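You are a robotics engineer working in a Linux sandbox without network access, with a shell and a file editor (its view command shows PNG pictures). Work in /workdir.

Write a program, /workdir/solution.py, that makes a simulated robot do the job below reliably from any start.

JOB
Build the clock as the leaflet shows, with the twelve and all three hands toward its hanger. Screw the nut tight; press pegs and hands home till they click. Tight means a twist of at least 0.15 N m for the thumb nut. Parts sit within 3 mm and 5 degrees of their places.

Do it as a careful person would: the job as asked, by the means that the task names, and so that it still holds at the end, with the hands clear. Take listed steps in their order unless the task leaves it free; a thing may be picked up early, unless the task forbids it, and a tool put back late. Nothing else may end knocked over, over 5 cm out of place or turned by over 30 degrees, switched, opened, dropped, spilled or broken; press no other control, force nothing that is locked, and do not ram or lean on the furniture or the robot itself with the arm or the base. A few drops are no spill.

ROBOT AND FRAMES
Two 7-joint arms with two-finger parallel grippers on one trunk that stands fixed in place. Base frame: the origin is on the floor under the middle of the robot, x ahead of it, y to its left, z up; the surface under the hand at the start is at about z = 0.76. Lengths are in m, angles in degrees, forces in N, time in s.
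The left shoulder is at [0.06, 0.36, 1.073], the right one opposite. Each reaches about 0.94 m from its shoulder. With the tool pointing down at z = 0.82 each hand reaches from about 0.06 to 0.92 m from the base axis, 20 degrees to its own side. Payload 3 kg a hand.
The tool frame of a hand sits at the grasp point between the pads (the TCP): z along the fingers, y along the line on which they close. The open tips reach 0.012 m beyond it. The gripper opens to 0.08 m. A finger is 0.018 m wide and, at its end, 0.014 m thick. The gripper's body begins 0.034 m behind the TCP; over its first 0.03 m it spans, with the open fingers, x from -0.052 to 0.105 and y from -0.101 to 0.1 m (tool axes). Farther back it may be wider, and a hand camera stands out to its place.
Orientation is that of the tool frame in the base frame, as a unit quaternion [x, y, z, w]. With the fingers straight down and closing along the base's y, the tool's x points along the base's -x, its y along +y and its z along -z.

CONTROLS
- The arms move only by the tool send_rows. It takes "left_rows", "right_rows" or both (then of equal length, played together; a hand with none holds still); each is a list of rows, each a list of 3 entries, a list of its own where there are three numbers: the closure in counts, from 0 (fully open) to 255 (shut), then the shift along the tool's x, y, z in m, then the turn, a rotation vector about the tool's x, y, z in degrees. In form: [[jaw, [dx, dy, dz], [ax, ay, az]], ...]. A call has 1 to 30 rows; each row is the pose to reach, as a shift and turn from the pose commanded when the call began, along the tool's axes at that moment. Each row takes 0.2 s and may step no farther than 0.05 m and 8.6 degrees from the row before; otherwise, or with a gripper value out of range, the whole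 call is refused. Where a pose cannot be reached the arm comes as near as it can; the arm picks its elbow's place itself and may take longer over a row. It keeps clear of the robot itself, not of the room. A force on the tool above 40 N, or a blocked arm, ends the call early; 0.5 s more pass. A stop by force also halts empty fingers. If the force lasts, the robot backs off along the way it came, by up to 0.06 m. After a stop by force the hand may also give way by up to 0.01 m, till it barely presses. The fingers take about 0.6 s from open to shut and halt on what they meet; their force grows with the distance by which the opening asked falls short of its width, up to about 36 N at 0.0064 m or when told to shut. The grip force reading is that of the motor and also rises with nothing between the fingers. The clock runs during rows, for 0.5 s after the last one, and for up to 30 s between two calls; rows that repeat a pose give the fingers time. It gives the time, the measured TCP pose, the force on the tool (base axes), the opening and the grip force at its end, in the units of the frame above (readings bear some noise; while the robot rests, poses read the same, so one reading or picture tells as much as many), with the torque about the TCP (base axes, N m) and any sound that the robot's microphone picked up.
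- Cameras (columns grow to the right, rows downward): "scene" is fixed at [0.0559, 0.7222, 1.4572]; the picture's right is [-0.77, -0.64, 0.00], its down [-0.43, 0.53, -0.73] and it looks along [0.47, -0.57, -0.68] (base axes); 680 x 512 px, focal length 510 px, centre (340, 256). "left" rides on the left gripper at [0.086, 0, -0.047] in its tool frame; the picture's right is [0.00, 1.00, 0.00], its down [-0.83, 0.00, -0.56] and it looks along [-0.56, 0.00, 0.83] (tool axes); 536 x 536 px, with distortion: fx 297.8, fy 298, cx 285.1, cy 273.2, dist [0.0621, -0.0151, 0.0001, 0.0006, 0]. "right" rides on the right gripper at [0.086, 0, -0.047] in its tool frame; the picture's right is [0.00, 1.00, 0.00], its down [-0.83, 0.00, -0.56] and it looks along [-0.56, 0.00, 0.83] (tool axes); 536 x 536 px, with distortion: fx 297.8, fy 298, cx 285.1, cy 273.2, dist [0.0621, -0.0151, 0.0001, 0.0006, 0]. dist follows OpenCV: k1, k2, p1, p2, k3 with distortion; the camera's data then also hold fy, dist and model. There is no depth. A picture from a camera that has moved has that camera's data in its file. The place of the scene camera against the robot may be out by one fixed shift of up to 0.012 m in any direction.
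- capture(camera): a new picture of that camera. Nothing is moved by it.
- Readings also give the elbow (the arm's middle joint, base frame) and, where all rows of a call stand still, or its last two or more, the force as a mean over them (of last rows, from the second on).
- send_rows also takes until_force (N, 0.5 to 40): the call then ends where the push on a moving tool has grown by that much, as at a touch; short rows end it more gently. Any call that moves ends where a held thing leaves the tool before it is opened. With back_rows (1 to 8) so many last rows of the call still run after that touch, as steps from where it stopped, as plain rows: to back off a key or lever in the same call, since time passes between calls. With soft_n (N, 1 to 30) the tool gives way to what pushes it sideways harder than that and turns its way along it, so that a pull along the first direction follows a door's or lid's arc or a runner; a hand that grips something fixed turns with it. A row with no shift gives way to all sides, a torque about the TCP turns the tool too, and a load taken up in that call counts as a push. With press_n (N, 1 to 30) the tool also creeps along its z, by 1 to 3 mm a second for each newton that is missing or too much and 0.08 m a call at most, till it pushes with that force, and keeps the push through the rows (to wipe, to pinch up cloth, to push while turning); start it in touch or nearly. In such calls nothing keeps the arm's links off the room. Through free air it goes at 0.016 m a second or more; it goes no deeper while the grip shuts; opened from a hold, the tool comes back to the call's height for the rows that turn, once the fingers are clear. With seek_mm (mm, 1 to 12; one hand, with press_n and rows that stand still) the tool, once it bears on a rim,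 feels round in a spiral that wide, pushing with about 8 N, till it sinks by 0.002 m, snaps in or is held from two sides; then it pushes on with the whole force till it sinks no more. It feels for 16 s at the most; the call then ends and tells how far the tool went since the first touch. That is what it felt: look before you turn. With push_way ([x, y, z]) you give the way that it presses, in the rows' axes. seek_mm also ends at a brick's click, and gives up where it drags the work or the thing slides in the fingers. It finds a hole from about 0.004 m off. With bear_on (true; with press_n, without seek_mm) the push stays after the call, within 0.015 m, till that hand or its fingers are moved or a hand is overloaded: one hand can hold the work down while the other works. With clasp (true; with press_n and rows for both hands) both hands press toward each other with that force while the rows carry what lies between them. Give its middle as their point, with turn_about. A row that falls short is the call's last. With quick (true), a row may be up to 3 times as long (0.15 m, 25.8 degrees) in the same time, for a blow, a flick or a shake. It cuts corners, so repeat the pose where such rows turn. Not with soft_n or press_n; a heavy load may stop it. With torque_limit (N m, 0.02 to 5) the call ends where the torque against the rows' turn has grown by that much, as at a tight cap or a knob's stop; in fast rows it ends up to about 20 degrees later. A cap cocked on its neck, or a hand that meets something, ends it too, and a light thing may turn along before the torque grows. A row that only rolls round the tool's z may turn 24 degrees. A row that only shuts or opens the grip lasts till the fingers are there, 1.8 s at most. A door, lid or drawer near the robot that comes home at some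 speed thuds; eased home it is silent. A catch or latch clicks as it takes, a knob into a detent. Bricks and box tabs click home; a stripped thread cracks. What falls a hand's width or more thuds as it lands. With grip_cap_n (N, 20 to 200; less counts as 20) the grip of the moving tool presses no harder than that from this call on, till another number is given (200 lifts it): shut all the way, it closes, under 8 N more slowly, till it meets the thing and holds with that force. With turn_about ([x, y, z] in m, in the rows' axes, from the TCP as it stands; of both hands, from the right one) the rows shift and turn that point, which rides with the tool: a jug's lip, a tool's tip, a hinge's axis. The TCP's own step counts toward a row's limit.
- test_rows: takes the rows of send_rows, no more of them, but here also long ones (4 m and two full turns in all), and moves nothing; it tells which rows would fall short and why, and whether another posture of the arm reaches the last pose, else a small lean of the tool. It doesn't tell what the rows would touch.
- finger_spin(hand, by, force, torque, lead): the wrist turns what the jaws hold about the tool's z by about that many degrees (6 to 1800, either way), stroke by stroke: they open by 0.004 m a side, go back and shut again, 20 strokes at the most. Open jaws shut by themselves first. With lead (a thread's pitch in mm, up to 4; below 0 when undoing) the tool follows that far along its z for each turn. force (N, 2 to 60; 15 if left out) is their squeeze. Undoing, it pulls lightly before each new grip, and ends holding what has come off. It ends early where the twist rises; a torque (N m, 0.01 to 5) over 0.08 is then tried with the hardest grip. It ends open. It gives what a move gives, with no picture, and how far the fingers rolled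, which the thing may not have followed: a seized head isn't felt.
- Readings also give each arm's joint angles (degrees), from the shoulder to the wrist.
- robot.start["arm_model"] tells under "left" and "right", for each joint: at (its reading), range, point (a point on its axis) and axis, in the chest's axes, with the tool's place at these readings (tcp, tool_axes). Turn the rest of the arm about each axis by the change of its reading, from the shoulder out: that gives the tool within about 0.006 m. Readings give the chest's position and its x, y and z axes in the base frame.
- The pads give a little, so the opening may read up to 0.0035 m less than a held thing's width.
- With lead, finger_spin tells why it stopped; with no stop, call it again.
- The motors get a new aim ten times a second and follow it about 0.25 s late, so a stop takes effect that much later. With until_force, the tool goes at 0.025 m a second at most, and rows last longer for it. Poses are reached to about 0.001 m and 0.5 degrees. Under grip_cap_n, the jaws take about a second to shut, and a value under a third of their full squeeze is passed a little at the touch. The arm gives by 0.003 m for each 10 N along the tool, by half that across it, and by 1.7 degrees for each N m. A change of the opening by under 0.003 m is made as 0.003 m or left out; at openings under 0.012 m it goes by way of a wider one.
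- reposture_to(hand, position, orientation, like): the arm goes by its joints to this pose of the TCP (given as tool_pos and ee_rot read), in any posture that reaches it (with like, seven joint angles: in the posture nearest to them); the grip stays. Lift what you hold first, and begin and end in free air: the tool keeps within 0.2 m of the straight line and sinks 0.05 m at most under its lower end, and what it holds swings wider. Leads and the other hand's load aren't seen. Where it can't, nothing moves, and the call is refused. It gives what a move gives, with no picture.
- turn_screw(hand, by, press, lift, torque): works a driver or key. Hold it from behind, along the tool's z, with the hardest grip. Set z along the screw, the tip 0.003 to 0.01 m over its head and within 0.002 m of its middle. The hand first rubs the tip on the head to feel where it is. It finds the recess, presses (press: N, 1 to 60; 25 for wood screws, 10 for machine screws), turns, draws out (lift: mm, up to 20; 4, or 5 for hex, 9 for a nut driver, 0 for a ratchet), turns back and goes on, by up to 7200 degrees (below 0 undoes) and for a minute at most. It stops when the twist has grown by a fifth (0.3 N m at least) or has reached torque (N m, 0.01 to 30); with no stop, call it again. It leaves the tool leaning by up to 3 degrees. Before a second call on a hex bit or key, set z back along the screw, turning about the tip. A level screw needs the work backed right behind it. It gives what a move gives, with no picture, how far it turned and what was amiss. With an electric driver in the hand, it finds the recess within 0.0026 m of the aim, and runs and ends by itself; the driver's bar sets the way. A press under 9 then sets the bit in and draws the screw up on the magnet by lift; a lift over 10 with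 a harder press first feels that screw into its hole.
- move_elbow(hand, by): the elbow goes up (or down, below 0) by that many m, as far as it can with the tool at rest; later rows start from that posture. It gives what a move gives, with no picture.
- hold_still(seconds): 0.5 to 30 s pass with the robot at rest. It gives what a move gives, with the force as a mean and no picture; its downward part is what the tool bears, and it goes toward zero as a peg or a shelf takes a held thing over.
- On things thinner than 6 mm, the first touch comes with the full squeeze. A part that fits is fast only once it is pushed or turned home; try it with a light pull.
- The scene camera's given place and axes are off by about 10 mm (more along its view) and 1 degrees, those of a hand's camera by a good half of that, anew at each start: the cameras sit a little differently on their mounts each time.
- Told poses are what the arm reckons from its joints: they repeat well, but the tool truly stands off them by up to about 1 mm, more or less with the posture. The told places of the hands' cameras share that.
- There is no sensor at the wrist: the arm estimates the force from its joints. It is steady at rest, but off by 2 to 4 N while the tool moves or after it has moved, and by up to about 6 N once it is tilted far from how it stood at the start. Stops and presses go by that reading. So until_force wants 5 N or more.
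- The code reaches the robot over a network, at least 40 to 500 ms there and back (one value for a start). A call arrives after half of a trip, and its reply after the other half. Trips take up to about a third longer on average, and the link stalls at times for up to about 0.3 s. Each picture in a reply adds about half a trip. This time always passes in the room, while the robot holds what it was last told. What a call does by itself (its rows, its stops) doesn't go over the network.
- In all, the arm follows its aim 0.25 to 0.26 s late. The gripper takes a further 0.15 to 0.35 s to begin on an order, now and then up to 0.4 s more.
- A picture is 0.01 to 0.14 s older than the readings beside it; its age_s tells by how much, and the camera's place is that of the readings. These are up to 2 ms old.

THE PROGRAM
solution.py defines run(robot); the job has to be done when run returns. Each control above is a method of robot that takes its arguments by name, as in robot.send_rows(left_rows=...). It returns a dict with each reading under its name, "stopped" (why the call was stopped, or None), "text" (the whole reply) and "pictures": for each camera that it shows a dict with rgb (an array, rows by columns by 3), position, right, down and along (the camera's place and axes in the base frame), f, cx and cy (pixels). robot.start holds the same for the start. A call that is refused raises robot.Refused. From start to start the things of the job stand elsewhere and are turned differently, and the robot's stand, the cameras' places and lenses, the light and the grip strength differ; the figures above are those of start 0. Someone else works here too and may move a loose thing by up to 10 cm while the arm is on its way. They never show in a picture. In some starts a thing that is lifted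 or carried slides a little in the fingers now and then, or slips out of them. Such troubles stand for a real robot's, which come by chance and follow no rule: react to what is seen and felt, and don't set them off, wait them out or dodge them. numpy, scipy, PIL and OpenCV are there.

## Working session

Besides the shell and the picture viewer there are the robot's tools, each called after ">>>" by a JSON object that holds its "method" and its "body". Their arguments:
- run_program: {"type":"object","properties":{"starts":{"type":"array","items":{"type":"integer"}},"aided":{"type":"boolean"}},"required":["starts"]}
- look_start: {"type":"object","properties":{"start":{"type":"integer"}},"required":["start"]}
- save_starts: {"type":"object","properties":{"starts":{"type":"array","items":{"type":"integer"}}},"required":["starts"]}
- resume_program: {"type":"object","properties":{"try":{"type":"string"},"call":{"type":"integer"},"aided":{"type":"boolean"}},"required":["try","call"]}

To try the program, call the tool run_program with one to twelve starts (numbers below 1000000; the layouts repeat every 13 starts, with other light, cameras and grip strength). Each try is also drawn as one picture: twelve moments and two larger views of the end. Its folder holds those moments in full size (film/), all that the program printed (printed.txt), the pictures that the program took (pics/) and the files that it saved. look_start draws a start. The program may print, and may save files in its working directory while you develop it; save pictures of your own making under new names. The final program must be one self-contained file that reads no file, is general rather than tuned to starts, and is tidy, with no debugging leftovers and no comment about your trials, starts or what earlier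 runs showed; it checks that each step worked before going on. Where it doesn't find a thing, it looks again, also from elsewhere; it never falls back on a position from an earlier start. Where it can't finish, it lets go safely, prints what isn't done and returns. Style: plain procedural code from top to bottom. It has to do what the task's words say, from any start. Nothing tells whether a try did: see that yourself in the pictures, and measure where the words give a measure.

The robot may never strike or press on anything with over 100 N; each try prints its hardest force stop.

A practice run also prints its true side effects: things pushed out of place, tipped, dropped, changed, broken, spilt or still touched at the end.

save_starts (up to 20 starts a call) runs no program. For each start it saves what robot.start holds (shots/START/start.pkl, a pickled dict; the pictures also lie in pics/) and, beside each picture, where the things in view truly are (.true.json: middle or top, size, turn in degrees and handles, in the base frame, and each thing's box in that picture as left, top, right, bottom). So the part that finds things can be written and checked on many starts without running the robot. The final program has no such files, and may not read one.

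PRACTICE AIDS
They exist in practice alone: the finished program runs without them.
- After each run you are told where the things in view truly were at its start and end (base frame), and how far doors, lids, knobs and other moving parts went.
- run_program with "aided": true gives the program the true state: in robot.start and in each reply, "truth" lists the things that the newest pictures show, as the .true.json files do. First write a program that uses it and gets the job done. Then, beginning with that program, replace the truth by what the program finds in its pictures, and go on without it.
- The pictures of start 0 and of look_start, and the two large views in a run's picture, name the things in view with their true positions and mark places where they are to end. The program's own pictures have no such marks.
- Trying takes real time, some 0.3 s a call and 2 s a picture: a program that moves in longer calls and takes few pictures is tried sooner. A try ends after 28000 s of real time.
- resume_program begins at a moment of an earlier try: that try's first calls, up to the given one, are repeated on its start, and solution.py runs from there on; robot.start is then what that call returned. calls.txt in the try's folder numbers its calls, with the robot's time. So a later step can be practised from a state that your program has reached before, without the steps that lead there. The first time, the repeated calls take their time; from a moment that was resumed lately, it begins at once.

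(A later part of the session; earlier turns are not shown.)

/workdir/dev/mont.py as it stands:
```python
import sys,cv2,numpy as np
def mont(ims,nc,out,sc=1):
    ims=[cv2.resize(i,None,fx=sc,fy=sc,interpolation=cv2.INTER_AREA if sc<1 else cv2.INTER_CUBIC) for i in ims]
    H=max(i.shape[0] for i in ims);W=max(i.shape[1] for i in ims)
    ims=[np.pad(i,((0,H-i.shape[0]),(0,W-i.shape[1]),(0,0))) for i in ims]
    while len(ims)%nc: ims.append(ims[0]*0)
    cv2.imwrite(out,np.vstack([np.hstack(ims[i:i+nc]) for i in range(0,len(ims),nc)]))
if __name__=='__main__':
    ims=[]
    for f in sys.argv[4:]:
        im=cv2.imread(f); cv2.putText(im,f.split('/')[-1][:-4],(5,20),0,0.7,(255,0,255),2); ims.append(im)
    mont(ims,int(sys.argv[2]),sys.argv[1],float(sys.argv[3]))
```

View /tmp/a.png

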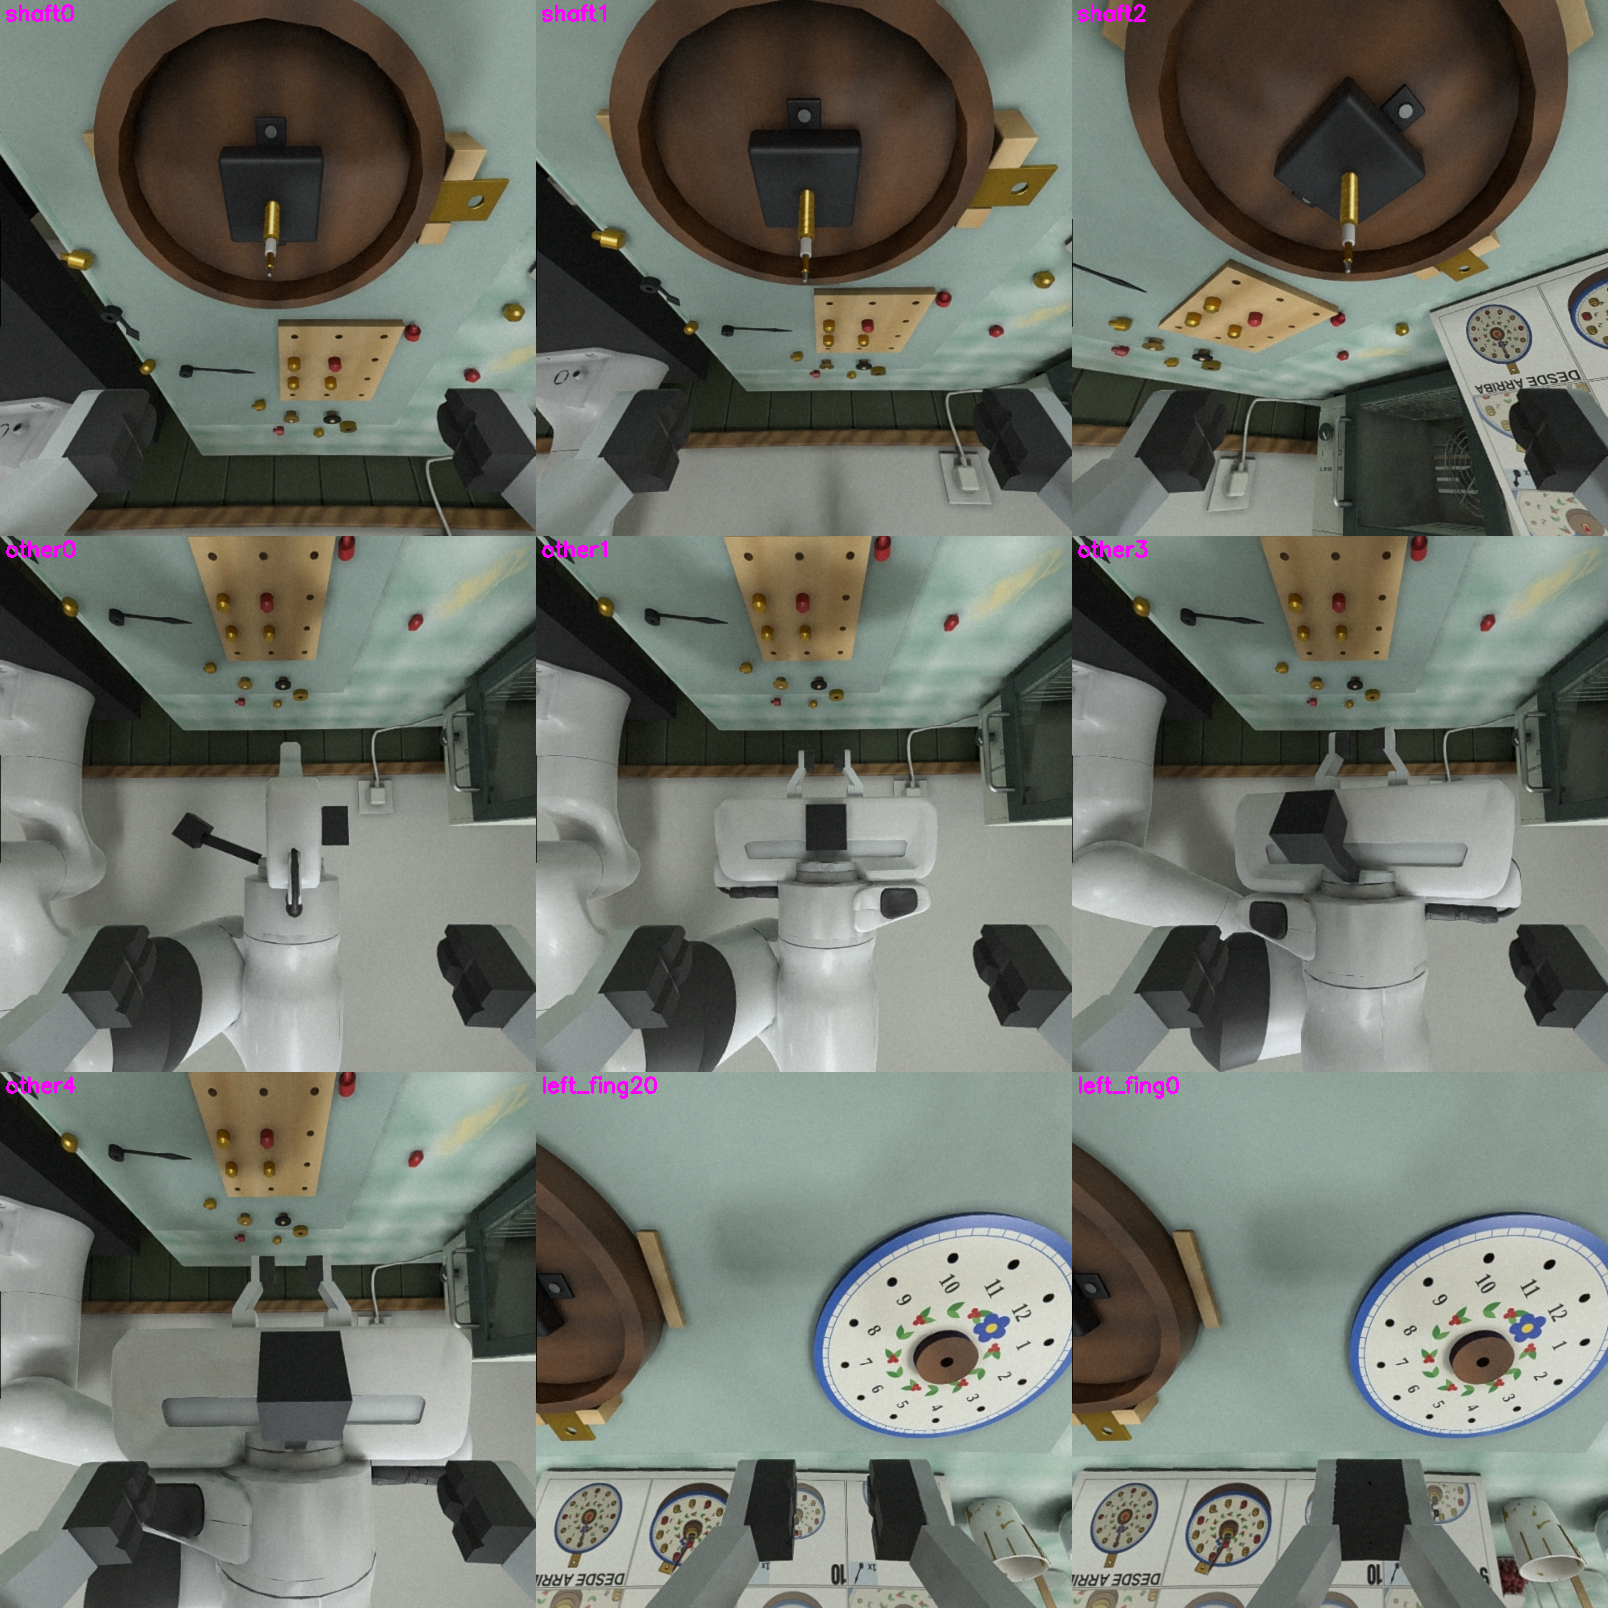

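```bash
cd /workdir/runs/003_start0; python /workdir/dev/mont.py /tmp/a.png 4 0.75 left_tray[0-7].png right_tray[0-7].png
cat > /workdir/dev/geo.py <<'E'
import numpy as np,cv2,pickle
from scipy.spatial.transform import Rotation as Rot
from scipy.optimize import least_squares
def load(f): return pickle.load(open(f,'rb'))
def campose(pic,c=None):
    R=np.array([pic['right'],pic['down'],pic['along']]).T
    u,_,v=np.linalg.svd(R); R=u@v; p=np.array(pic['position'])
    if c is not None: p=p+R@c[:3]; R=R@Rot.from_rotvec(c[3:6]).as_matrix()
    return p,R
def K(pic): return np.array([[pic['f'],0,pic['cx']],[0,pic.get('fy',pic['f']),pic['cy']],[0,0,1]])
def proj(pic,X,c=None):
    p,R=campose(pic,c); Y=(np.asarray(X,float).reshape(-1,3)-p)@R
    x=Y[:,0]/Y[:,2];y=Y[:,1]/Y[:,2];k1,k2,p1,p2,k3=pic.get('dist',np.zeros(5));r=x*x+y*y
    d=1+k1*r+k2*r*r+k3*r**3
    return np.c_[pic['f']*(x*d+2*p1*x*y+p2*(r+2*x*x))+pic['cx'],pic.get('fy',pic['f'])*(y*d+p1*(r+2*y*y)+2*p2*x*y)+pic['cy']]
def rays(pic,uv,c=None):
    p,R=campose(pic,c); n=cv2.undistortPoints(np.asarray(uv,float).reshape(-1,1,2),K(pic),np.array(pic.get('dist',np.zeros(5)))).reshape(-1,2)
    return p,np.c_[n,np.ones(len(n))]@R.T
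def onz(pic,uv,z,c=None):
    p,d=rays(pic,uv,c); return p+d*((z-p[2])/d[:,2])[:,None]
def ortho(pic,cx,cy,z,half,res,c=None):
    n=int(2*half/res); g=(np.arange(n)-(n-1)/2)*res
    X,Y=np.meshgrid(cx+g,cy+g,indexing='ij')
    uv=proj(pic,np.c_[X.ravel(),Y.ravel(),np.full(n*n,z)],c).reshape(n,n,2).astype(np.float32)
    return cv2.remap(pic['rgb'],uv[...,0],uv[...,1],cv2.INTER_CUBIC),g
E
cat > /workdir/dev/cal1.py <<'E'
import sys; sys.path.insert(0,'/workdir/dev')
from geo import *
D='/workdir/runs/003_start0/'
holes=np.array([[0.48+0.044*i,-0.125+0.044*(j-1.5),0.779] for i in (-1,0,1) for j in range(4)])
full=[1,2,5,6]
for h in ('left','right'):
    pics=[load(D+f'{h}_tray{i}.pkl') for i in range(10)]
    c=np.zeros(6); P=holes.copy()
    p,R=campose(pics[0]); print(pics[0]['R'].T@(p-pics[0]['tcp']), (pics[0]['R'].T@R).round(4))
    for it in range(3):
        obs=[]
        for k,pic in enumerate(pics):
            for j,X in enumerate(P):
                if j in full: continue
                uv=proj(pic,X,c)[0]
                if not(12<uv[0]<524 and 12<uv[1]<375): continue
                half=0.012 if it==0 else 0.006
                im,g=ortho(pic,X[0],X[1],X[2],half,0.0002,c)
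                gr=im[...,0].astype(float); bg=np.median(gr); lo=gr.min()
                m=(gr<bg*0.6).astype(np.uint8)
                n,lab,st,ce=cv2.connectedComponentsWithStats(m)
                best=[i for i in range(1,n) if 400<st[i,4]<1400 and abs(st[i,2]-st[i,3])<10]
                if len(best)!=1: continue
                i=best[0]; Q=np.array([X[0]+g[0]+ce[i][1]*.0002,X[1]+g[0]+ce[i][0]*.0002,X[2]])
                obs.append((k,j,proj(pic,Q,c)[0],2*np.sqrt(st[i,4]/np.pi)*.2))
        def res(x):
            PP=P.copy(); PP[[j for j in range(12) if j not in full]]=x[6:].reshape(-1,3)
            return np.concatenate([proj(pics[k],PP[j],x[:6])[0]-uv for k,j,uv,_ in obs])
        x0=np.r_[c,P[[j for j in range(12) if j not in full]].ravel()]
        r=least_squares(res,x0,loss='soft_l1',x_scale=0.001)
        c=r.x[:6]; P[[j for j in range(12) if j not in full]]=r.x[6:].reshape(-1,3)
        print(h,len(obs),'rms',np.sqrt(np.mean(r.fun**2)).round(3),(c[:3]*1000).round(2),np.degrees(c[3:]).round(3),'dia',np.median([o[3] for o in obs]))
    print((P*1000).round(1))
    for k in range(10): print(k,np.mean([r.fun[2*i:2*i+2] for i,o in enumerate(obs) if o[0]==k],0).round(2),end=' ')
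    np.save(f'/tmp/c_{h}.npy',c)
E
python /workdir/dev/cal1.py
```

```text
[ 8.68194411e-02  1.85964996e-05 -4.81223888e-02] [[-1.200e-03 -8.270e-01 -5.621e-01]
 [ 1.000e+00 -5.000e-04 -1.500e-03]
 [ 1.000e-03 -5.621e-01  8.270e-01]]
left 78 rms 0.202 [-2.89  1.95 13.38] [-0.177  0.042  0.342] dia 7.74893392214118
left 77 rms 0.204 [-2.95  1.91 13.69] [-0.183  0.056  0.374] dia 7.249781266125725
left 77 rms 0.201 [-2.94  1.92 13.68] [-0.182  0.056  0.367] dia 7.242752877400189
[[ 435.7 -191.2  779.2]
 [ 436.  -147.   779. ]
 [ 436.  -103.   779. ]
 [ 435.8  -59.4  778.9]
 [ 479.5 -191.2  779.3]
 [ 480.  -147.   779. ]
 [ 480.  -103.   779. ]
 [ 479.7  -59.4  778.9]
 [ 523.5 -191.3  779.2]
 [ 523.6 -147.4  779. ]
 [ 523.7 -103.4  778.9]
 [ 523.7  -59.5  779. ]]
0 [0.12 0.12] 1 [ 0.4  -0.05] 2 [-0.2  -0.11] 3 [ 0.09 -0.17] 4 [-0.09  0.37] 5 [0.18 0.18] 6 [-0.08 -0.04] 7 [-0.21 -0.29] 8 [-0.    0.06] 9 [-0.17 -0.03] [ 0.08511855 -0.00043731 -0.04517999] [[-0.0033 -0.8274 -0.5616]
 [ 1.     -0.0021 -0.0028]
 [ 0.0011 -0.5616  0.8274]]
right 77 rms 0.217 [-3.22 -2.86 -0.65] [ 0.221  0.029 -0.172] dia 6.7928050981315735
right 77 rms 0.218 [-3.22 -2.85 -0.72] [ 0.219  0.028 -0.17 ] dia 6.762748290960343
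right 77 rms 0.218 [-3.22 -2.85 -0.72] [ 0.219  0.029 -0.164] dia 6.766512693306388
[[ 434.5 -191.   776.3]
 [ 436.  -147.   779. ]
 [ 436.  -103.   779. ]
 [ 435.1  -58.2  776.4]
 [ 478.7 -191.2  776.2]
 [ 480.  -147.   779. ]
 [ 480.  -103.   779. ]
 [ 479.4  -58.5  776.4]
 [ 523.1 -191.4  776.1]
 [ 523.3 -147.1  776. ]
 [ 523.5 -102.9  776.1]
 [ 523.6  -58.7  776.3]]
0 [0.01 0.02] 1 [0.36 0.01] 2 [0.05 0.21] 3 [ 0.   -0.07] 4 [ 0.1  -0.03] 5 [-0.02 -0.07] 6 [0.19 0.  ] 7 [-0.18  0.11] 8 [ 0.01 -0.05] 9 [-0.63 -0.12] 
```

View /tmp/a.png

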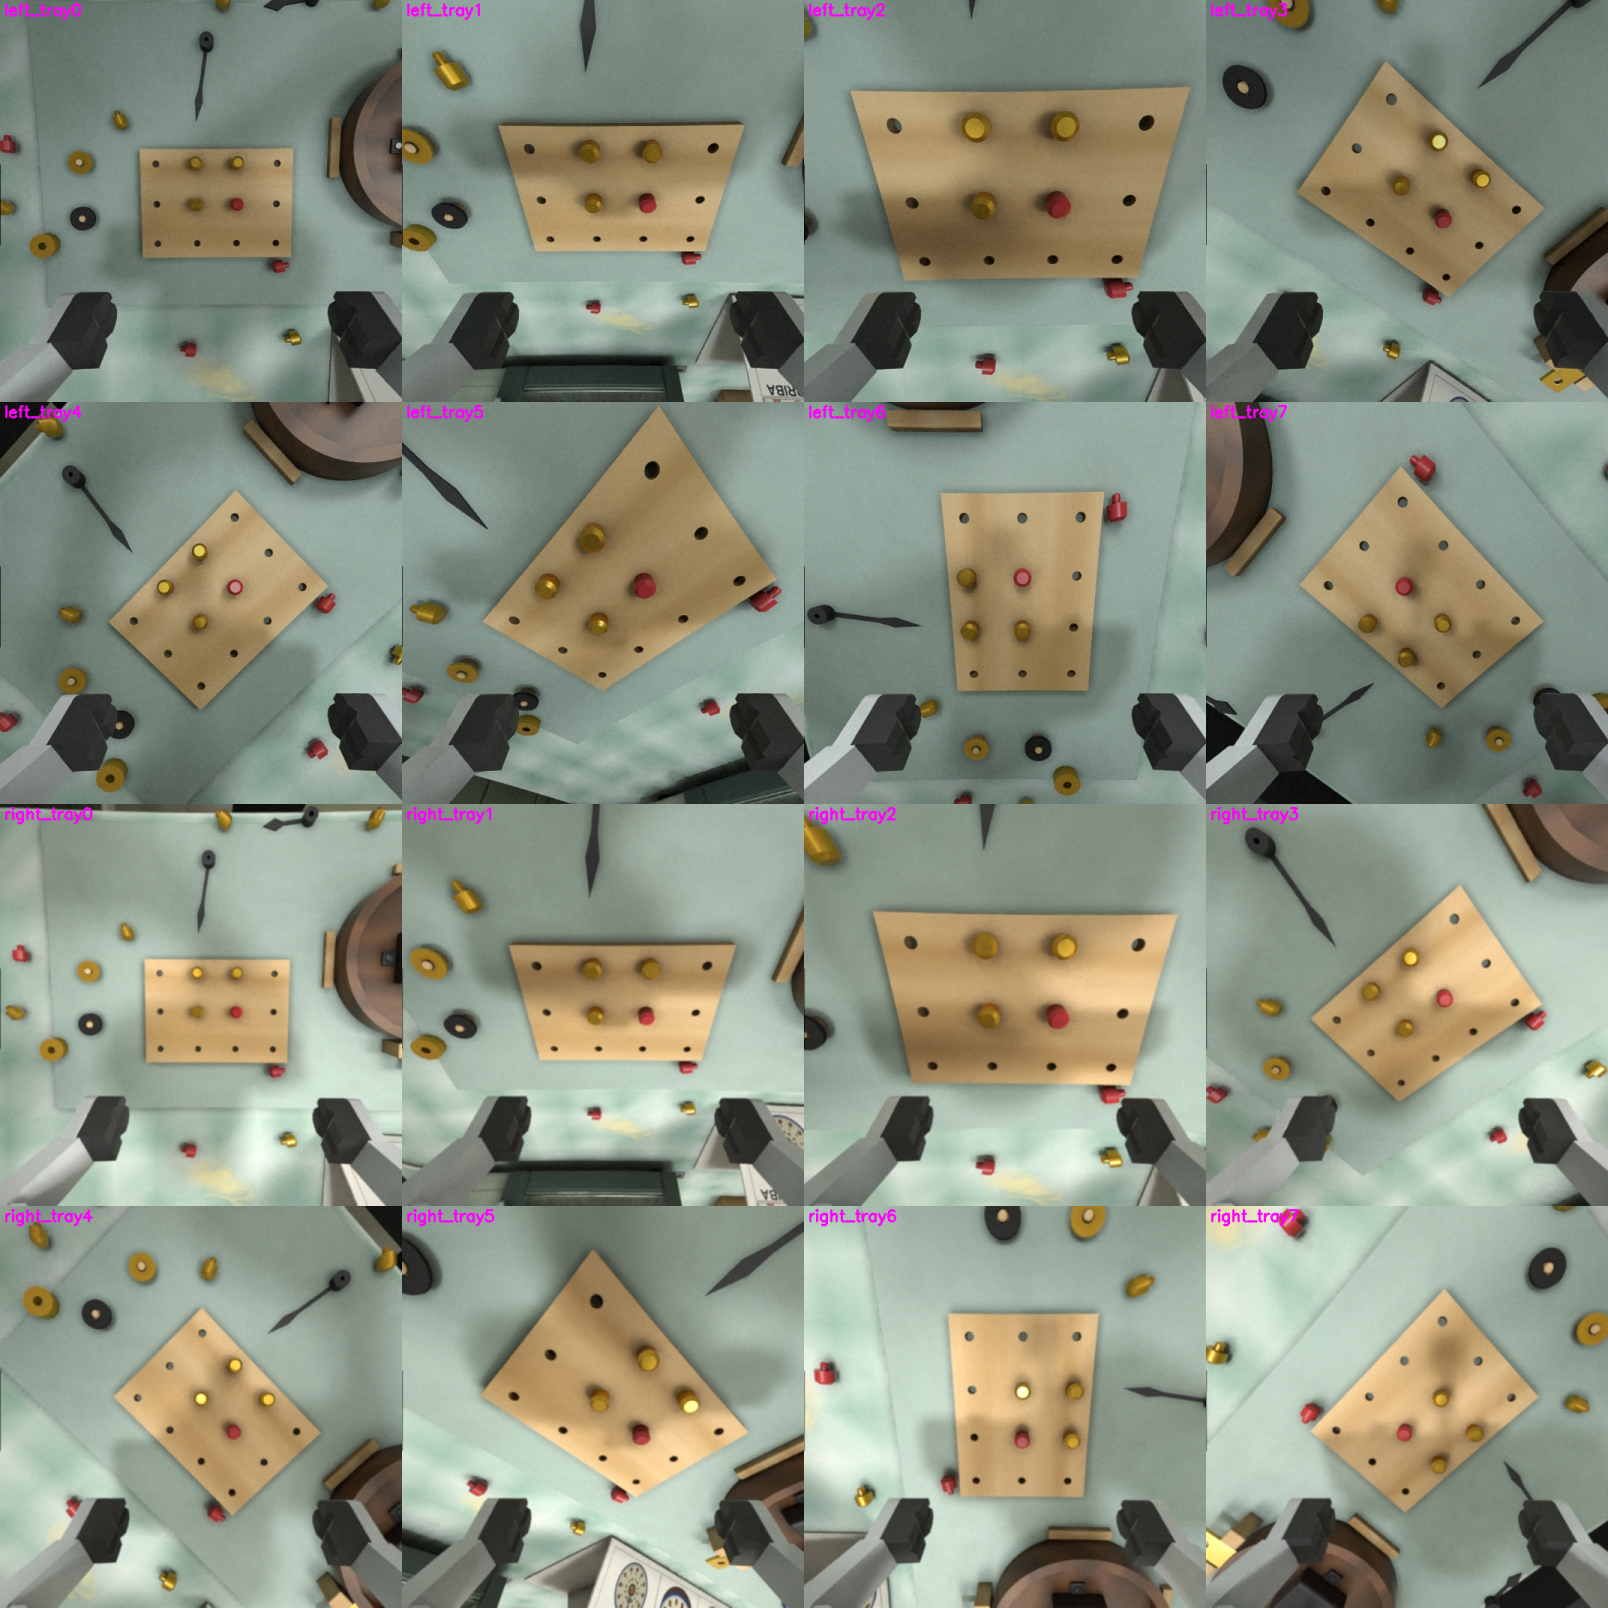

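```bash
cd /workdir/runs/003_start0; python - <<'E'
import sys; sys.path.insert(0,'/workdir/dev')
from geo import *
from mont import mont
for h in ('left','right'):
    for i in range(10):
        pic=load(f'{h}_tray{i}.pkl'); p,R=campose(pic); print(h,(1000*pic['R'].T@(p-pic['tcp'])).round(1),end=';')
    print()
ims=[]
for h in ('left','right'):
    for g,x in ((0,220),(20,190),(40,150),):
        im=cv2.imread(f'{h}_fing{g}.png')[370:510,x:x+150]; ims.append((255*(im/255.)**0.6).astype(np.uint8))
mont(ims,3,'/tmp/a.png',3.5)
ims=[cv2.imread('other0.png')[195:335,220:360],cv2.imread('other1.png')[195:335,220:360],cv2.imread('other4.png')[165:305,220:360]]
mont(ims,3,'/tmp/b.png',4)
E
```

```text
left [ 86.8   0.  -48.1];left [ 86.4  -0.1 -48.3];left [ 85.9   0.5 -48. ];left [ 86.4   0.3 -48.3];left [ 87.   -0.4 -48. ];left [ 86.3  -0.3 -48.6];left [ 86.   -0.9 -48.4];left [ 85.5  -0.4 -48.6];left [ 85.9  -0.1 -48.4];left [ 86.5   0.2 -47.9];
right [ 85.1  -0.4 -45.2];right [ 86.2  -0.2 -44.7];right [ 85.7  -0.8 -44.9];right [ 85.6  -0.9 -45.4];right [ 85.6   0.4 -45.1];right [ 86.1   0.5 -45.8];right [ 85.3   0.8 -46.3];right [ 85.6   1.  -45.9];right [ 85.6   0.7 -45.7];right [ 84.6   0.5 -45.5];
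```

View /tmp/a.png

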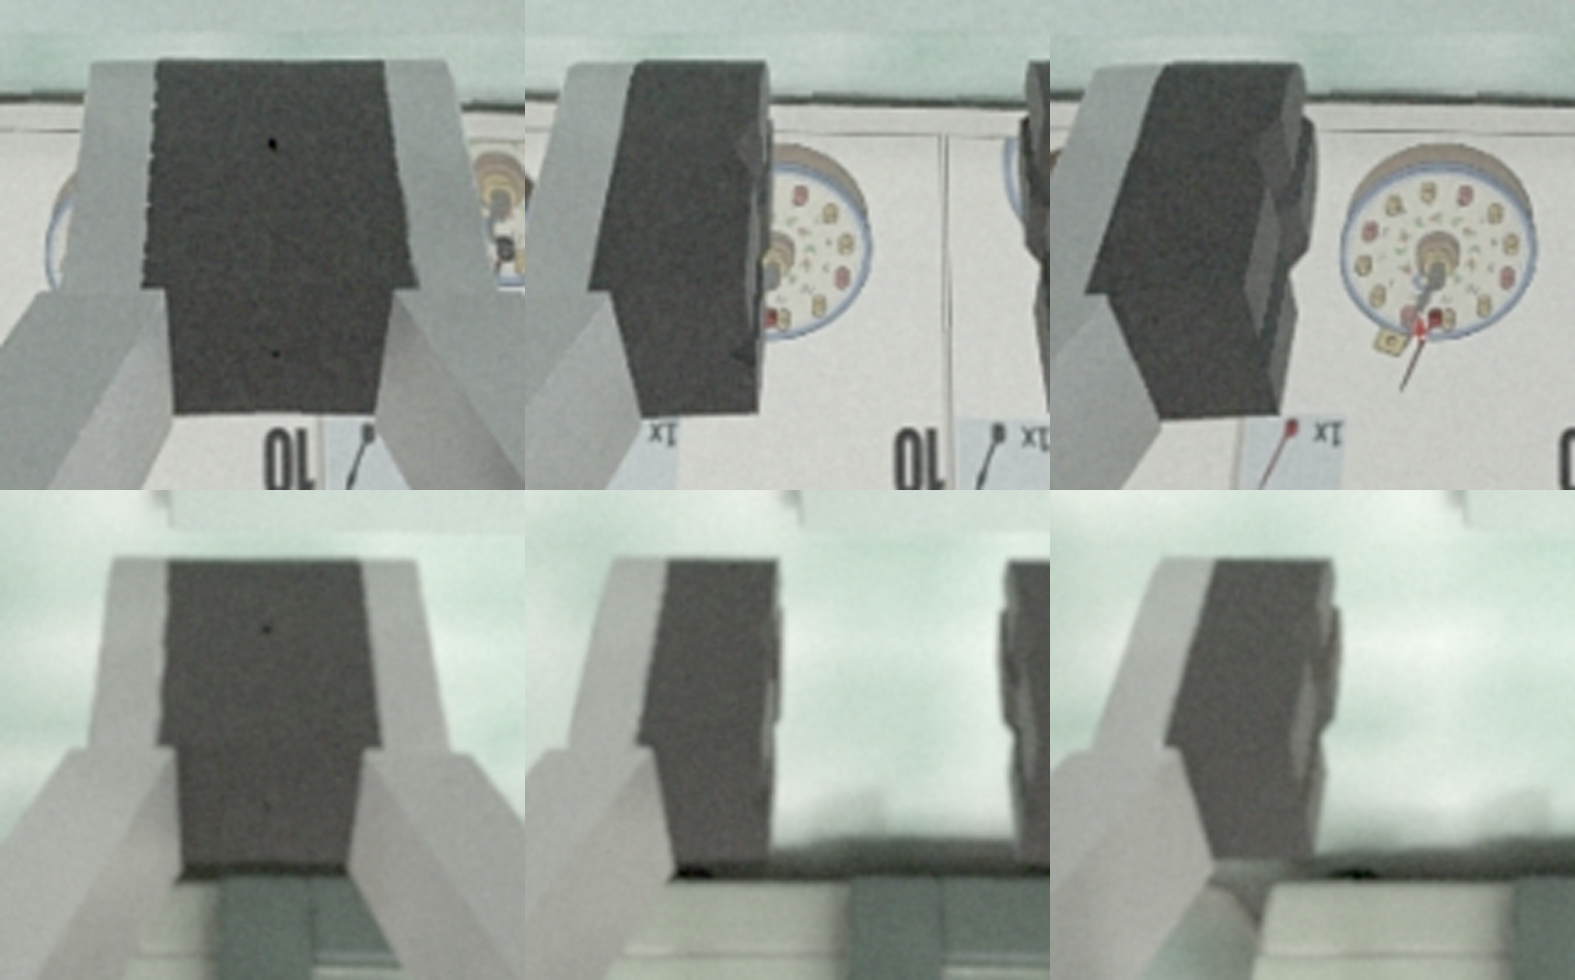

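View /tmp/b.png

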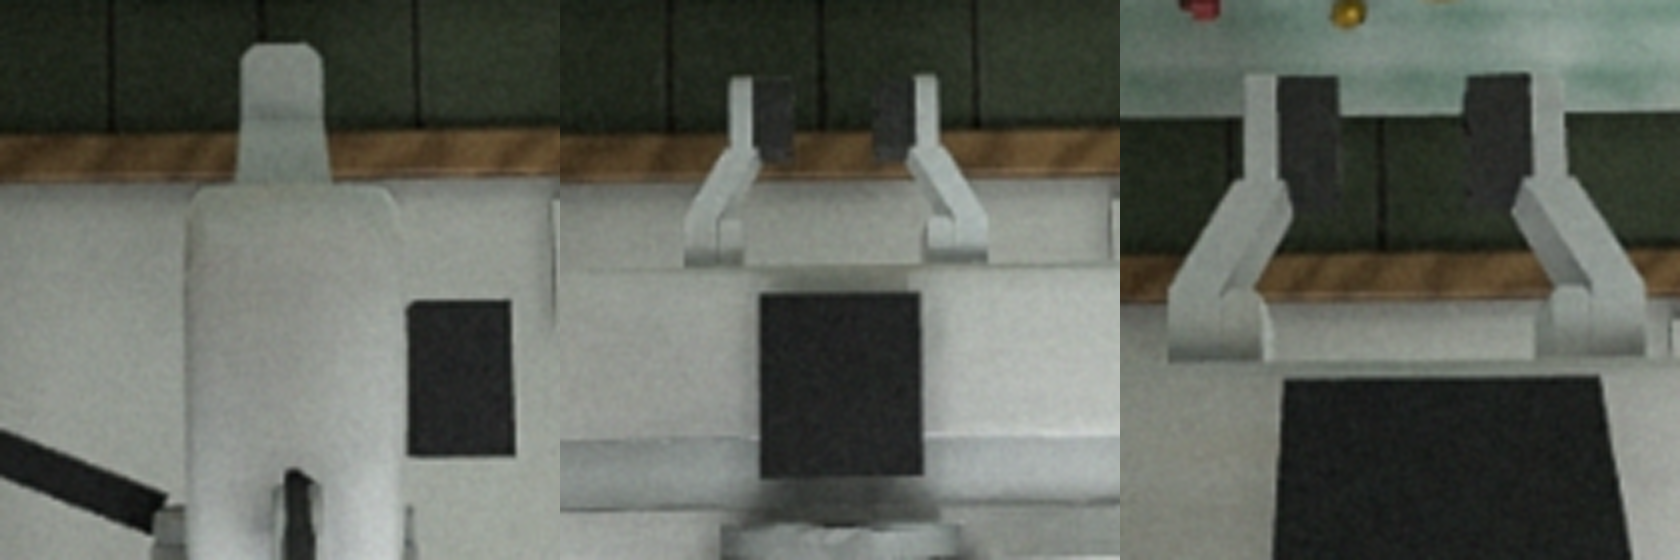

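```bash
cd /workdir/runs/003_start0; python - <<'E'
import sys; sys.path.insert(0,'/workdir/dev')
from geo import *
a=np.radians(34.2)
for h in ('left','right'):
    Rs=[]
    for n in [f'tray{i}' for i in range(10)]+['fing60','fing40','fing20','fing0']:
        pic=load(f'{h}_{n}.pkl'); p,R=campose(pic)
        Rn=np.array([[0,-np.cos(a),-np.sin(a)],[1,0,0],[0,-np.sin(a),np.cos(a)]])
        Rt=R@Rn.T
        print(h,n,(1000*(p-pic['tcp']-pic['R']@[.086,0,-.047])).round(1),(1000*(p-pic['tcp']-Rt@[.086,0,-.047])).round(1),Rot.from_matrix(Rt@pic['R'].T).as_rotvec(degrees=True).round(2),pic['age_s'])
import pickle
for i in range(13):
    s=pickle.load(open(f'/workdir/shots/{i}/start.pkl','rb'))
    for h in ('left','right'):
        p,R=campose(s['pictures'][h]); Rt=Rot.from_quat(s[h+'_ee_rot']).as_matrix()
        print(i,h,(1000*Rt.T@(p-s[h+'_tool_pos'])).round(1),Rot.from_matrix(R@Rn.T@Rt.T).as_rotvec(degrees=True).round(2),(np.array(s['arm_model'][h]['tcp'])+s['chest position']-s[h+'_tool_pos']).round(4),s['pictures'][h]['f'],s['pictures'][h]['cx'],s['pictures'][h]['dist'][0])
E
```

```text
left tray0 [-0.1  0.   1.4] [-0.1 -0.1  1.4] [-0.08 -0.   -0.03] 0.023
left tray1 [-0.4 -0.1  1.3] [-0.5 -0.1  1.2] [-0.04  0.06 -0.02] 0.037
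left tray2 [0.3 0.5 1. ] [0.  0.5 0.7] [ 0.08  0.21 -0.05] 0.025
left tray3 [-0.2  0.2  1.3] [-0.1 -0.   1.3] [-0.08 -0.01 -0.16] 0.048
left tray4 [-0.5 -0.1  1.4] [-0.6 -0.1  1.4] [-0.02  0.02  0.  ] 0.045
left tray5 [-0.4 -0.   1.6] [-0.6 -0.2  1.7] [-0.07  0.04 -0.1 ] 0.028
left tray6 [-0.9 -0.5  1.3] [-0.8 -0.6  1.4] [-0.08 -0.02  0.11] 0.036
left tray7 [-1.  -0.4  1.3] [-1.1 -0.5  1.4] [-0.09  0.07 -0.02] 0.044
left tray8 [-0.1 -0.1  1.4] [-0.6 -0.1  1.4] [-0.01  0.09 -0.28] 0.032
left tray9 [0.2 0.1 1. ] [-0.1 -0.1  1. ] [-0.08  0.1  -0.18] 0.044
left fing60 [-0.3  0.   1.3] [-0.3 -0.1  1.3] [ 0.02  0.01 -0.13] 0.031
left fing40 [-0.3  0.   1.3] [-0.3 -0.1  1.3] [ 0.02  0.01 -0.13] 0.038
left fing20 [-0.3  0.   1.3] [-0.3 -0.1  1.3] [ 0.02  0.01 -0.13] 0.025
left fing0 [-0.3  0.   1.3] [-0.3 -0.1  1.3] [ 0.02  0.01 -0.13] 0.035
right tray0 [-0.1 -0.4 -2. ] [-0.2 -0.8 -2.1] [-0.15  0.04 -0.13] 0.026
right tray1 [-0.2 -0.2 -2.3] [-0.3 -0.3 -2.5] [-0.06  0.11 -0.04] 0.033
right tray2 [-0.1 -0.8 -2.2] [-0.2 -0.9 -2.3] [ 0.07  0.1  -0.13] 0.035
right tray3 [-0.6 -0.7 -1.7] [-0.6 -0.6 -1.7] [-0.02  0.06  0.12] 0.037
right tray4 [-0.7 -0.2 -1.8] [-0.5 -0.4 -1.8] [-0.09 -0.04 -0.18] 0.042
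right tray5 [-0.4  0.2 -1.2] [-0.4  0.1 -1.3] [-0.07  0.07 -0.1 ] 0.019
right tray6 [-0.8  0.4 -0.9] [-0.7  0.4 -1. ] [-0.03 -0.   -0.06] 0.024
right tray7 [-0.7 -0.7 -1.2] [-0.6 -0.5 -1.2] [-0.    0.07 -0.25] 0.019
right tray8 [-0.7  0.4 -1.3] [-0.4  0.5 -1.1] [ 0.15  0.07 -0.19] 0.038
right tray9 [ 0.1  0.6 -2.1] [-0.   0.6 -2.1] [-0.03  0.06  0.1 ] 0.043
right fing60 [-0.5 -0.1 -1.3] [-0.4 -0.2 -1.2] [-0.05 -0.05 -0.05] 0.019
right fing40 [-0.5 -0.1 -1.3] [-0.4 -0.2 -1.2] [-0.05 -0.05 -0.05] 0.019
right fing20 [-0.5 -0.1 -1.3] [-0.4 -0.2 -1.2] [-0.05 -0.05 -0.05] 0.02
right fing0 [-0.5 -0.1 -1.3] [-0.4 -0.2 -1.2] [-0.05 -0.05 -0.05] 0.024
0 left [ 86.3   0.3 -48.2] [-0.06  0.01 -0.09] [0.     0.0001 0.0002] 297.8 285.1 0.0621
0 right [ 86.3  -0.3 -45.4] [-0.02  0.01 -0.09] [0.0001 0.     0.0001] 297.8 285.1 0.0621
1 left [ 85.9   0.2 -47.9] [-0.01  0.01 -0.03] [ 0.0003 -0.0004 -0.0002] 297.8 285.1 0.0621
1 right [ 86.1  -0.1 -46.2] [-0.03  0.1   0.01] [ 0.0002 -0.0005 -0.0002] 297.8 285.1 0.0621
2 left [ 85.5  -0.2 -48.1] [-0.02 -0.07 -0.05] [0.0001 0.     0.    ] 297.8 285.1 0.0621
2 right [ 85.3  -0.5 -46.1] [-0.04 -0.08 -0.03] [ 0.0002 -0.0001  0.    ] 297.8 285.1 0.0621
3 left [ 86.   -0.3 -48. ] [ 0.02 -0.01  0.04] [-0.  0.  0.] 297.8 285.1 0.0621
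3 right [ 85.6  -0.4 -46.3] [0.05 0.08 0.03] [ 0.0001  0.     -0.0002] 297.8 285.1 0.0621
4 left [ 86.1   0.2 -48. ] [-0.03  0.04  0.  ] [-0.0003  0.0001  0.0001] 297.8 285.1 0.0621
4 right [ 86.    0.  -46.1] [-0.05  0.1   0.01] [-0.0004  0.0001  0.0001] 297.8 285.1 0.0621
5 left [ 85.3  -0.1 -48. ] [ 0.03 -0.1  -0.04] [-0.0001  0.0001  0.    ] 297.8 285.1 0.0621
5 right [ 85.3  -0.2 -46. ] [ 0.05 -0.05 -0.04] [-0.0001 -0.0001  0.0001] 297.8 285.1 0.0621
6 left [ 85.6  -0.2 -48.1] [-0.06 -0.01  0.02] [0.     0.0002 0.0003] 297.8 285.1 0.0621
6 right [ 85.6  -0.2 -46.3] [-0.07 -0.02 -0.01] [-0.0001  0.0003  0.0002] 297.8 285.1 0.0621
7 left [ 86.    0.1 -47.9] [-0.   -0.05  0.01] [-0.0001  0.0005  0.0002] 297.8 285.1 0.0621
7 right [ 85.9  -0.2 -46.3] [-0.03 -0.06  0.03] [0.     0.0004 0.0002] 297.8 285.1 0.0621
8 left [ 85.8   0.4 -48.2] [-0.   -0.15  0.02] [0.     0.0003 0.    ] 297.8 285.1 0.0621
8 right [ 85.9   0.4 -46.3] [ 0.05 -0.24 -0.01] [ 0.0002  0.0001 -0.0001] 297.8 285.1 0.0621
9 left [ 85.8   0.7 -48.1] [-0.02 -0.    0.02] [-0.0001  0.      0.0002] 297.8 285.1 0.0621
9 right [ 85.9   0.3 -46.1] [-0.01 -0.    0.03] [ 0.0001 -0.0001 -0.0001] 297.8 285.1 0.0621
10 left [ 83.9   0.4 -45.8] [-0.02 -0.1  -0.02] [0.     0.0001 0.    ] 297.8 285.1 0.0621
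10 right [ 86.1   0.8 -45.4] [-0.07 -0.14 -0.01] [-0.0001  0.0003  0.    ] 297.8 285.1 0.0621
11 left [ 86.   -0.3 -48.3] [-0.09 -0.07  0.1 ] [0.0001 0.0002 0.0003] 297.8 285.1 0.0621
11 right [ 87.   -0.1 -45.3] [-0.07 -0.03  0.02] [0.     0.0001 0.0001] 297.8 285.1 0.0621
12 left [ 86.    0.1 -48.2] [ 0.    0.02 -0.04] [-0.0001  0.0002  0.0001] 297.8 285.1 0.0621
12 right [ 85.8  -0.5 -45.9] [0.01 0.05 0.03] [0.     0.     0.0001] 297.8 285.1 0.0621
```

```bash
cd /workdir/dev; sed -e "s|    c=np.zeros(6); P=holes.copy()|    c=np.zeros(6); P=holes.copy()\n    a=np.radians(34.2); Rn=np.array([[0,-np.cos(a),-np.sin(a)],[1,0,0],[0,-np.sin(a),np.cos(a)]])\n    for pic in pics: pic['position']=pic['tcp']+campose(pic)[1]@Rn.T@[.086,0,-.047]|" -e "s|np.save.*||" cal1.py > cal2.py; python cal2.py
```

```text
[ 0.08600327  0.00015031 -0.04699377] [[-1.200e-03 -8.270e-01 -5.621e-01]
 [ 1.000e+00 -5.000e-04 -1.500e-03]
 [ 1.000e-03 -5.621e-01  8.270e-01]]
left 77 rms 0.305 [-2.26  2.69 13.92] [-0.145 -0.16   0.688] dia 7.709398287041434
left 77 rms 0.291 [-2.3   2.7  14.21] [-0.137 -0.145  0.676] dia 7.207508128694316
left 77 rms 0.292 [-2.29  2.7  14.21] [-0.138 -0.148  0.678] dia 7.203974170095645
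[[ 436.2 -190.7  778.5]
 [ 436.  -147.   779. ]
 [ 436.  -103.   779. ]
 [ 437.2  -59.6  778.5]
 [ 479.9 -190.9  778.6]
 [ 480.  -147.   779. ]
 [ 480.  -103.   779. ]
 [ 480.8  -59.9  778.5]
 [ 523.5 -191.2  778.6]
 [ 523.9 -147.6  778.4]
 [ 524.2 -103.9  778.4]
 [ 524.4  -60.3  778.6]]
0 [0.22 0.11] 1 [ 0.09 -0.2 ] 2 [ 0.49 -0.02] 3 [-0.6  -0.23] 4 [ 0.07 -0.21] 5 [-0.09  0.46] 6 [-0.13  0.28] 7 [0.06 0.08] 8 [-0.07 -0.15] 9 [-0.02 -0.07] [ 0.08597022  0.00033696 -0.04705324] [[-0.0033 -0.8274 -0.5616]
 [ 1.     -0.0021 -0.0028]
 [ 0.0011 -0.5616  0.8274]]
right 77 rms 0.51 [-3.86 -1.26  0.85] [ 0.482  0.17  -1.093] dia 6.856238326635256
right 77 rms 0.511 [-3.86 -1.26  0.78] [ 0.48   0.169 -1.095] dia 6.683206059168722
right 77 rms 0.511 [-3.86 -1.26  0.78] [ 0.48   0.17  -1.104] dia 6.690822250881301
[[ 436.9 -190.9  778.7]
 [ 436.  -147.   779. ]
 [ 436.  -103.   779. ]
 [ 435.4  -59.   777.7]
 [ 480.6 -190.3  778.9]
 [ 480.  -147.   779. ]
 [ 480.  -103.   779. ]
 [ 479.2  -58.7  778.1]
 [ 524.3 -189.8  778.8]
 [ 523.9 -146.   778.4]
 [ 523.4 -102.2  778.3]
 [ 523.   -58.3  778.1]]
0 [-0.67  0.32] 1 [ 0.62 -0.44] 2 [-0.73 -0.32] 3 [ 0.02 -0.02] 4 [-0.26 -0.6 ] 5 [0.28 0.28] 6 [0.23 0.42] 7 [ 0.19 -1.06] 8 [-0.16  0.53] 9 [0.42 0.52] 
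```

```bash
cd /workdir/runs/003_start0; cat >> /workdir/dev/geo.py <<'E'
def plane(pic,O,U,V,w,h,res,c=None):
    a=(np.arange(int(w/res))-int(w/res)/2+.5)*res; b=(np.arange(int(h/res))-int(h/res)/2+.5)*res
    A,B=np.meshgrid(a,b); X=np.array(O)+A[...,None]*np.array(U)+B[...,None]*np.array(V)
    uv=proj(pic,X.reshape(-1,3),c).reshape(*A.shape,2).astype(np.float32)
    return cv2.remap(pic['rgb'],uv[...,0],uv[...,1],cv2.INTER_CUBIC)[...,::-1].copy()
def ruler(im,res,u0=0,v0=0,step=5,sv=1):
    h,w=im.shape[:2]
    for k in range(-400,2000):
        v=int(round(h/2-.5+sv*(k-v0)*.001/res))
        if 0<=v<h:
            cv2.line(im,(0,v),(14 if k%step==0 else 6,v),(255,0,255),1)
            if k%step==0: cv2.putText(im,str(k),(16,v+4),0,.4,(255,0,255),1)
        u=int(round(w/2-.5+(k-u0)*.001/res))
        if 0<=u<w:
            cv2.line(im,(u,0),(u,14 if k%step==0 else 6),(255,0,255),1)
            if k%step==0: cv2.putText(im,str(k),(u-8,26),0,.35,(255,0,255),1)
    return im
def tri(obs,c):
    A=np.zeros((3,3));b=np.zeros(3)
    for pic,uv in obs:
        p,d=rays(pic,[uv],c);d=d[0]/np.linalg.norm(d[0]);M=np.eye(3)-np.outer(d,d);A+=M;b+=M@p
    return np.linalg.solve(A,b)
E
python - <<'E'
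import sys; sys.path.insert(0,'/workdir/dev')
from geo import *
from mont import mont
c=np.load('/tmp/c_left.npy')
P=[load(f'shaft{i}.pkl') for i in range(4)]+[load('../002_start0/case_top.pkl'),load('../002_start0/case_1.pkl')]
X=tri([(P[0],(270,277)),(P[1],(269.5,280)),(P[2],(275.5,270)),(P[5],(382,293))],c);print(X)
ims=[]
for p in P[:3]+P[5:]:
    d=X-campose(p,c)[0];d[2]=0;d/=np.linalg.norm(d)
    ims.append(ruler(plane(p,[X[0],X[1],0.825],[d[1],-d[0],0],[0,0,-1],0.035,0.08,0.0001,c),.0001,0,825,sv=-1))
mont(ims,4,'/tmp/a.png')
ims=[]
for p,z in ((P[3],0.797),(P[4],0.797)):
    ims.append(ruler(plane(p,[X[0],X[1],z],[0,-1,0],[-1,0,0],0.24,0.26,0.0003,c),.0003,0,0,10,sv=-1))
mont(ims,2,'/tmp/b.png')
E
```

```text
[0.419934   0.09915985 0.85198129]
```

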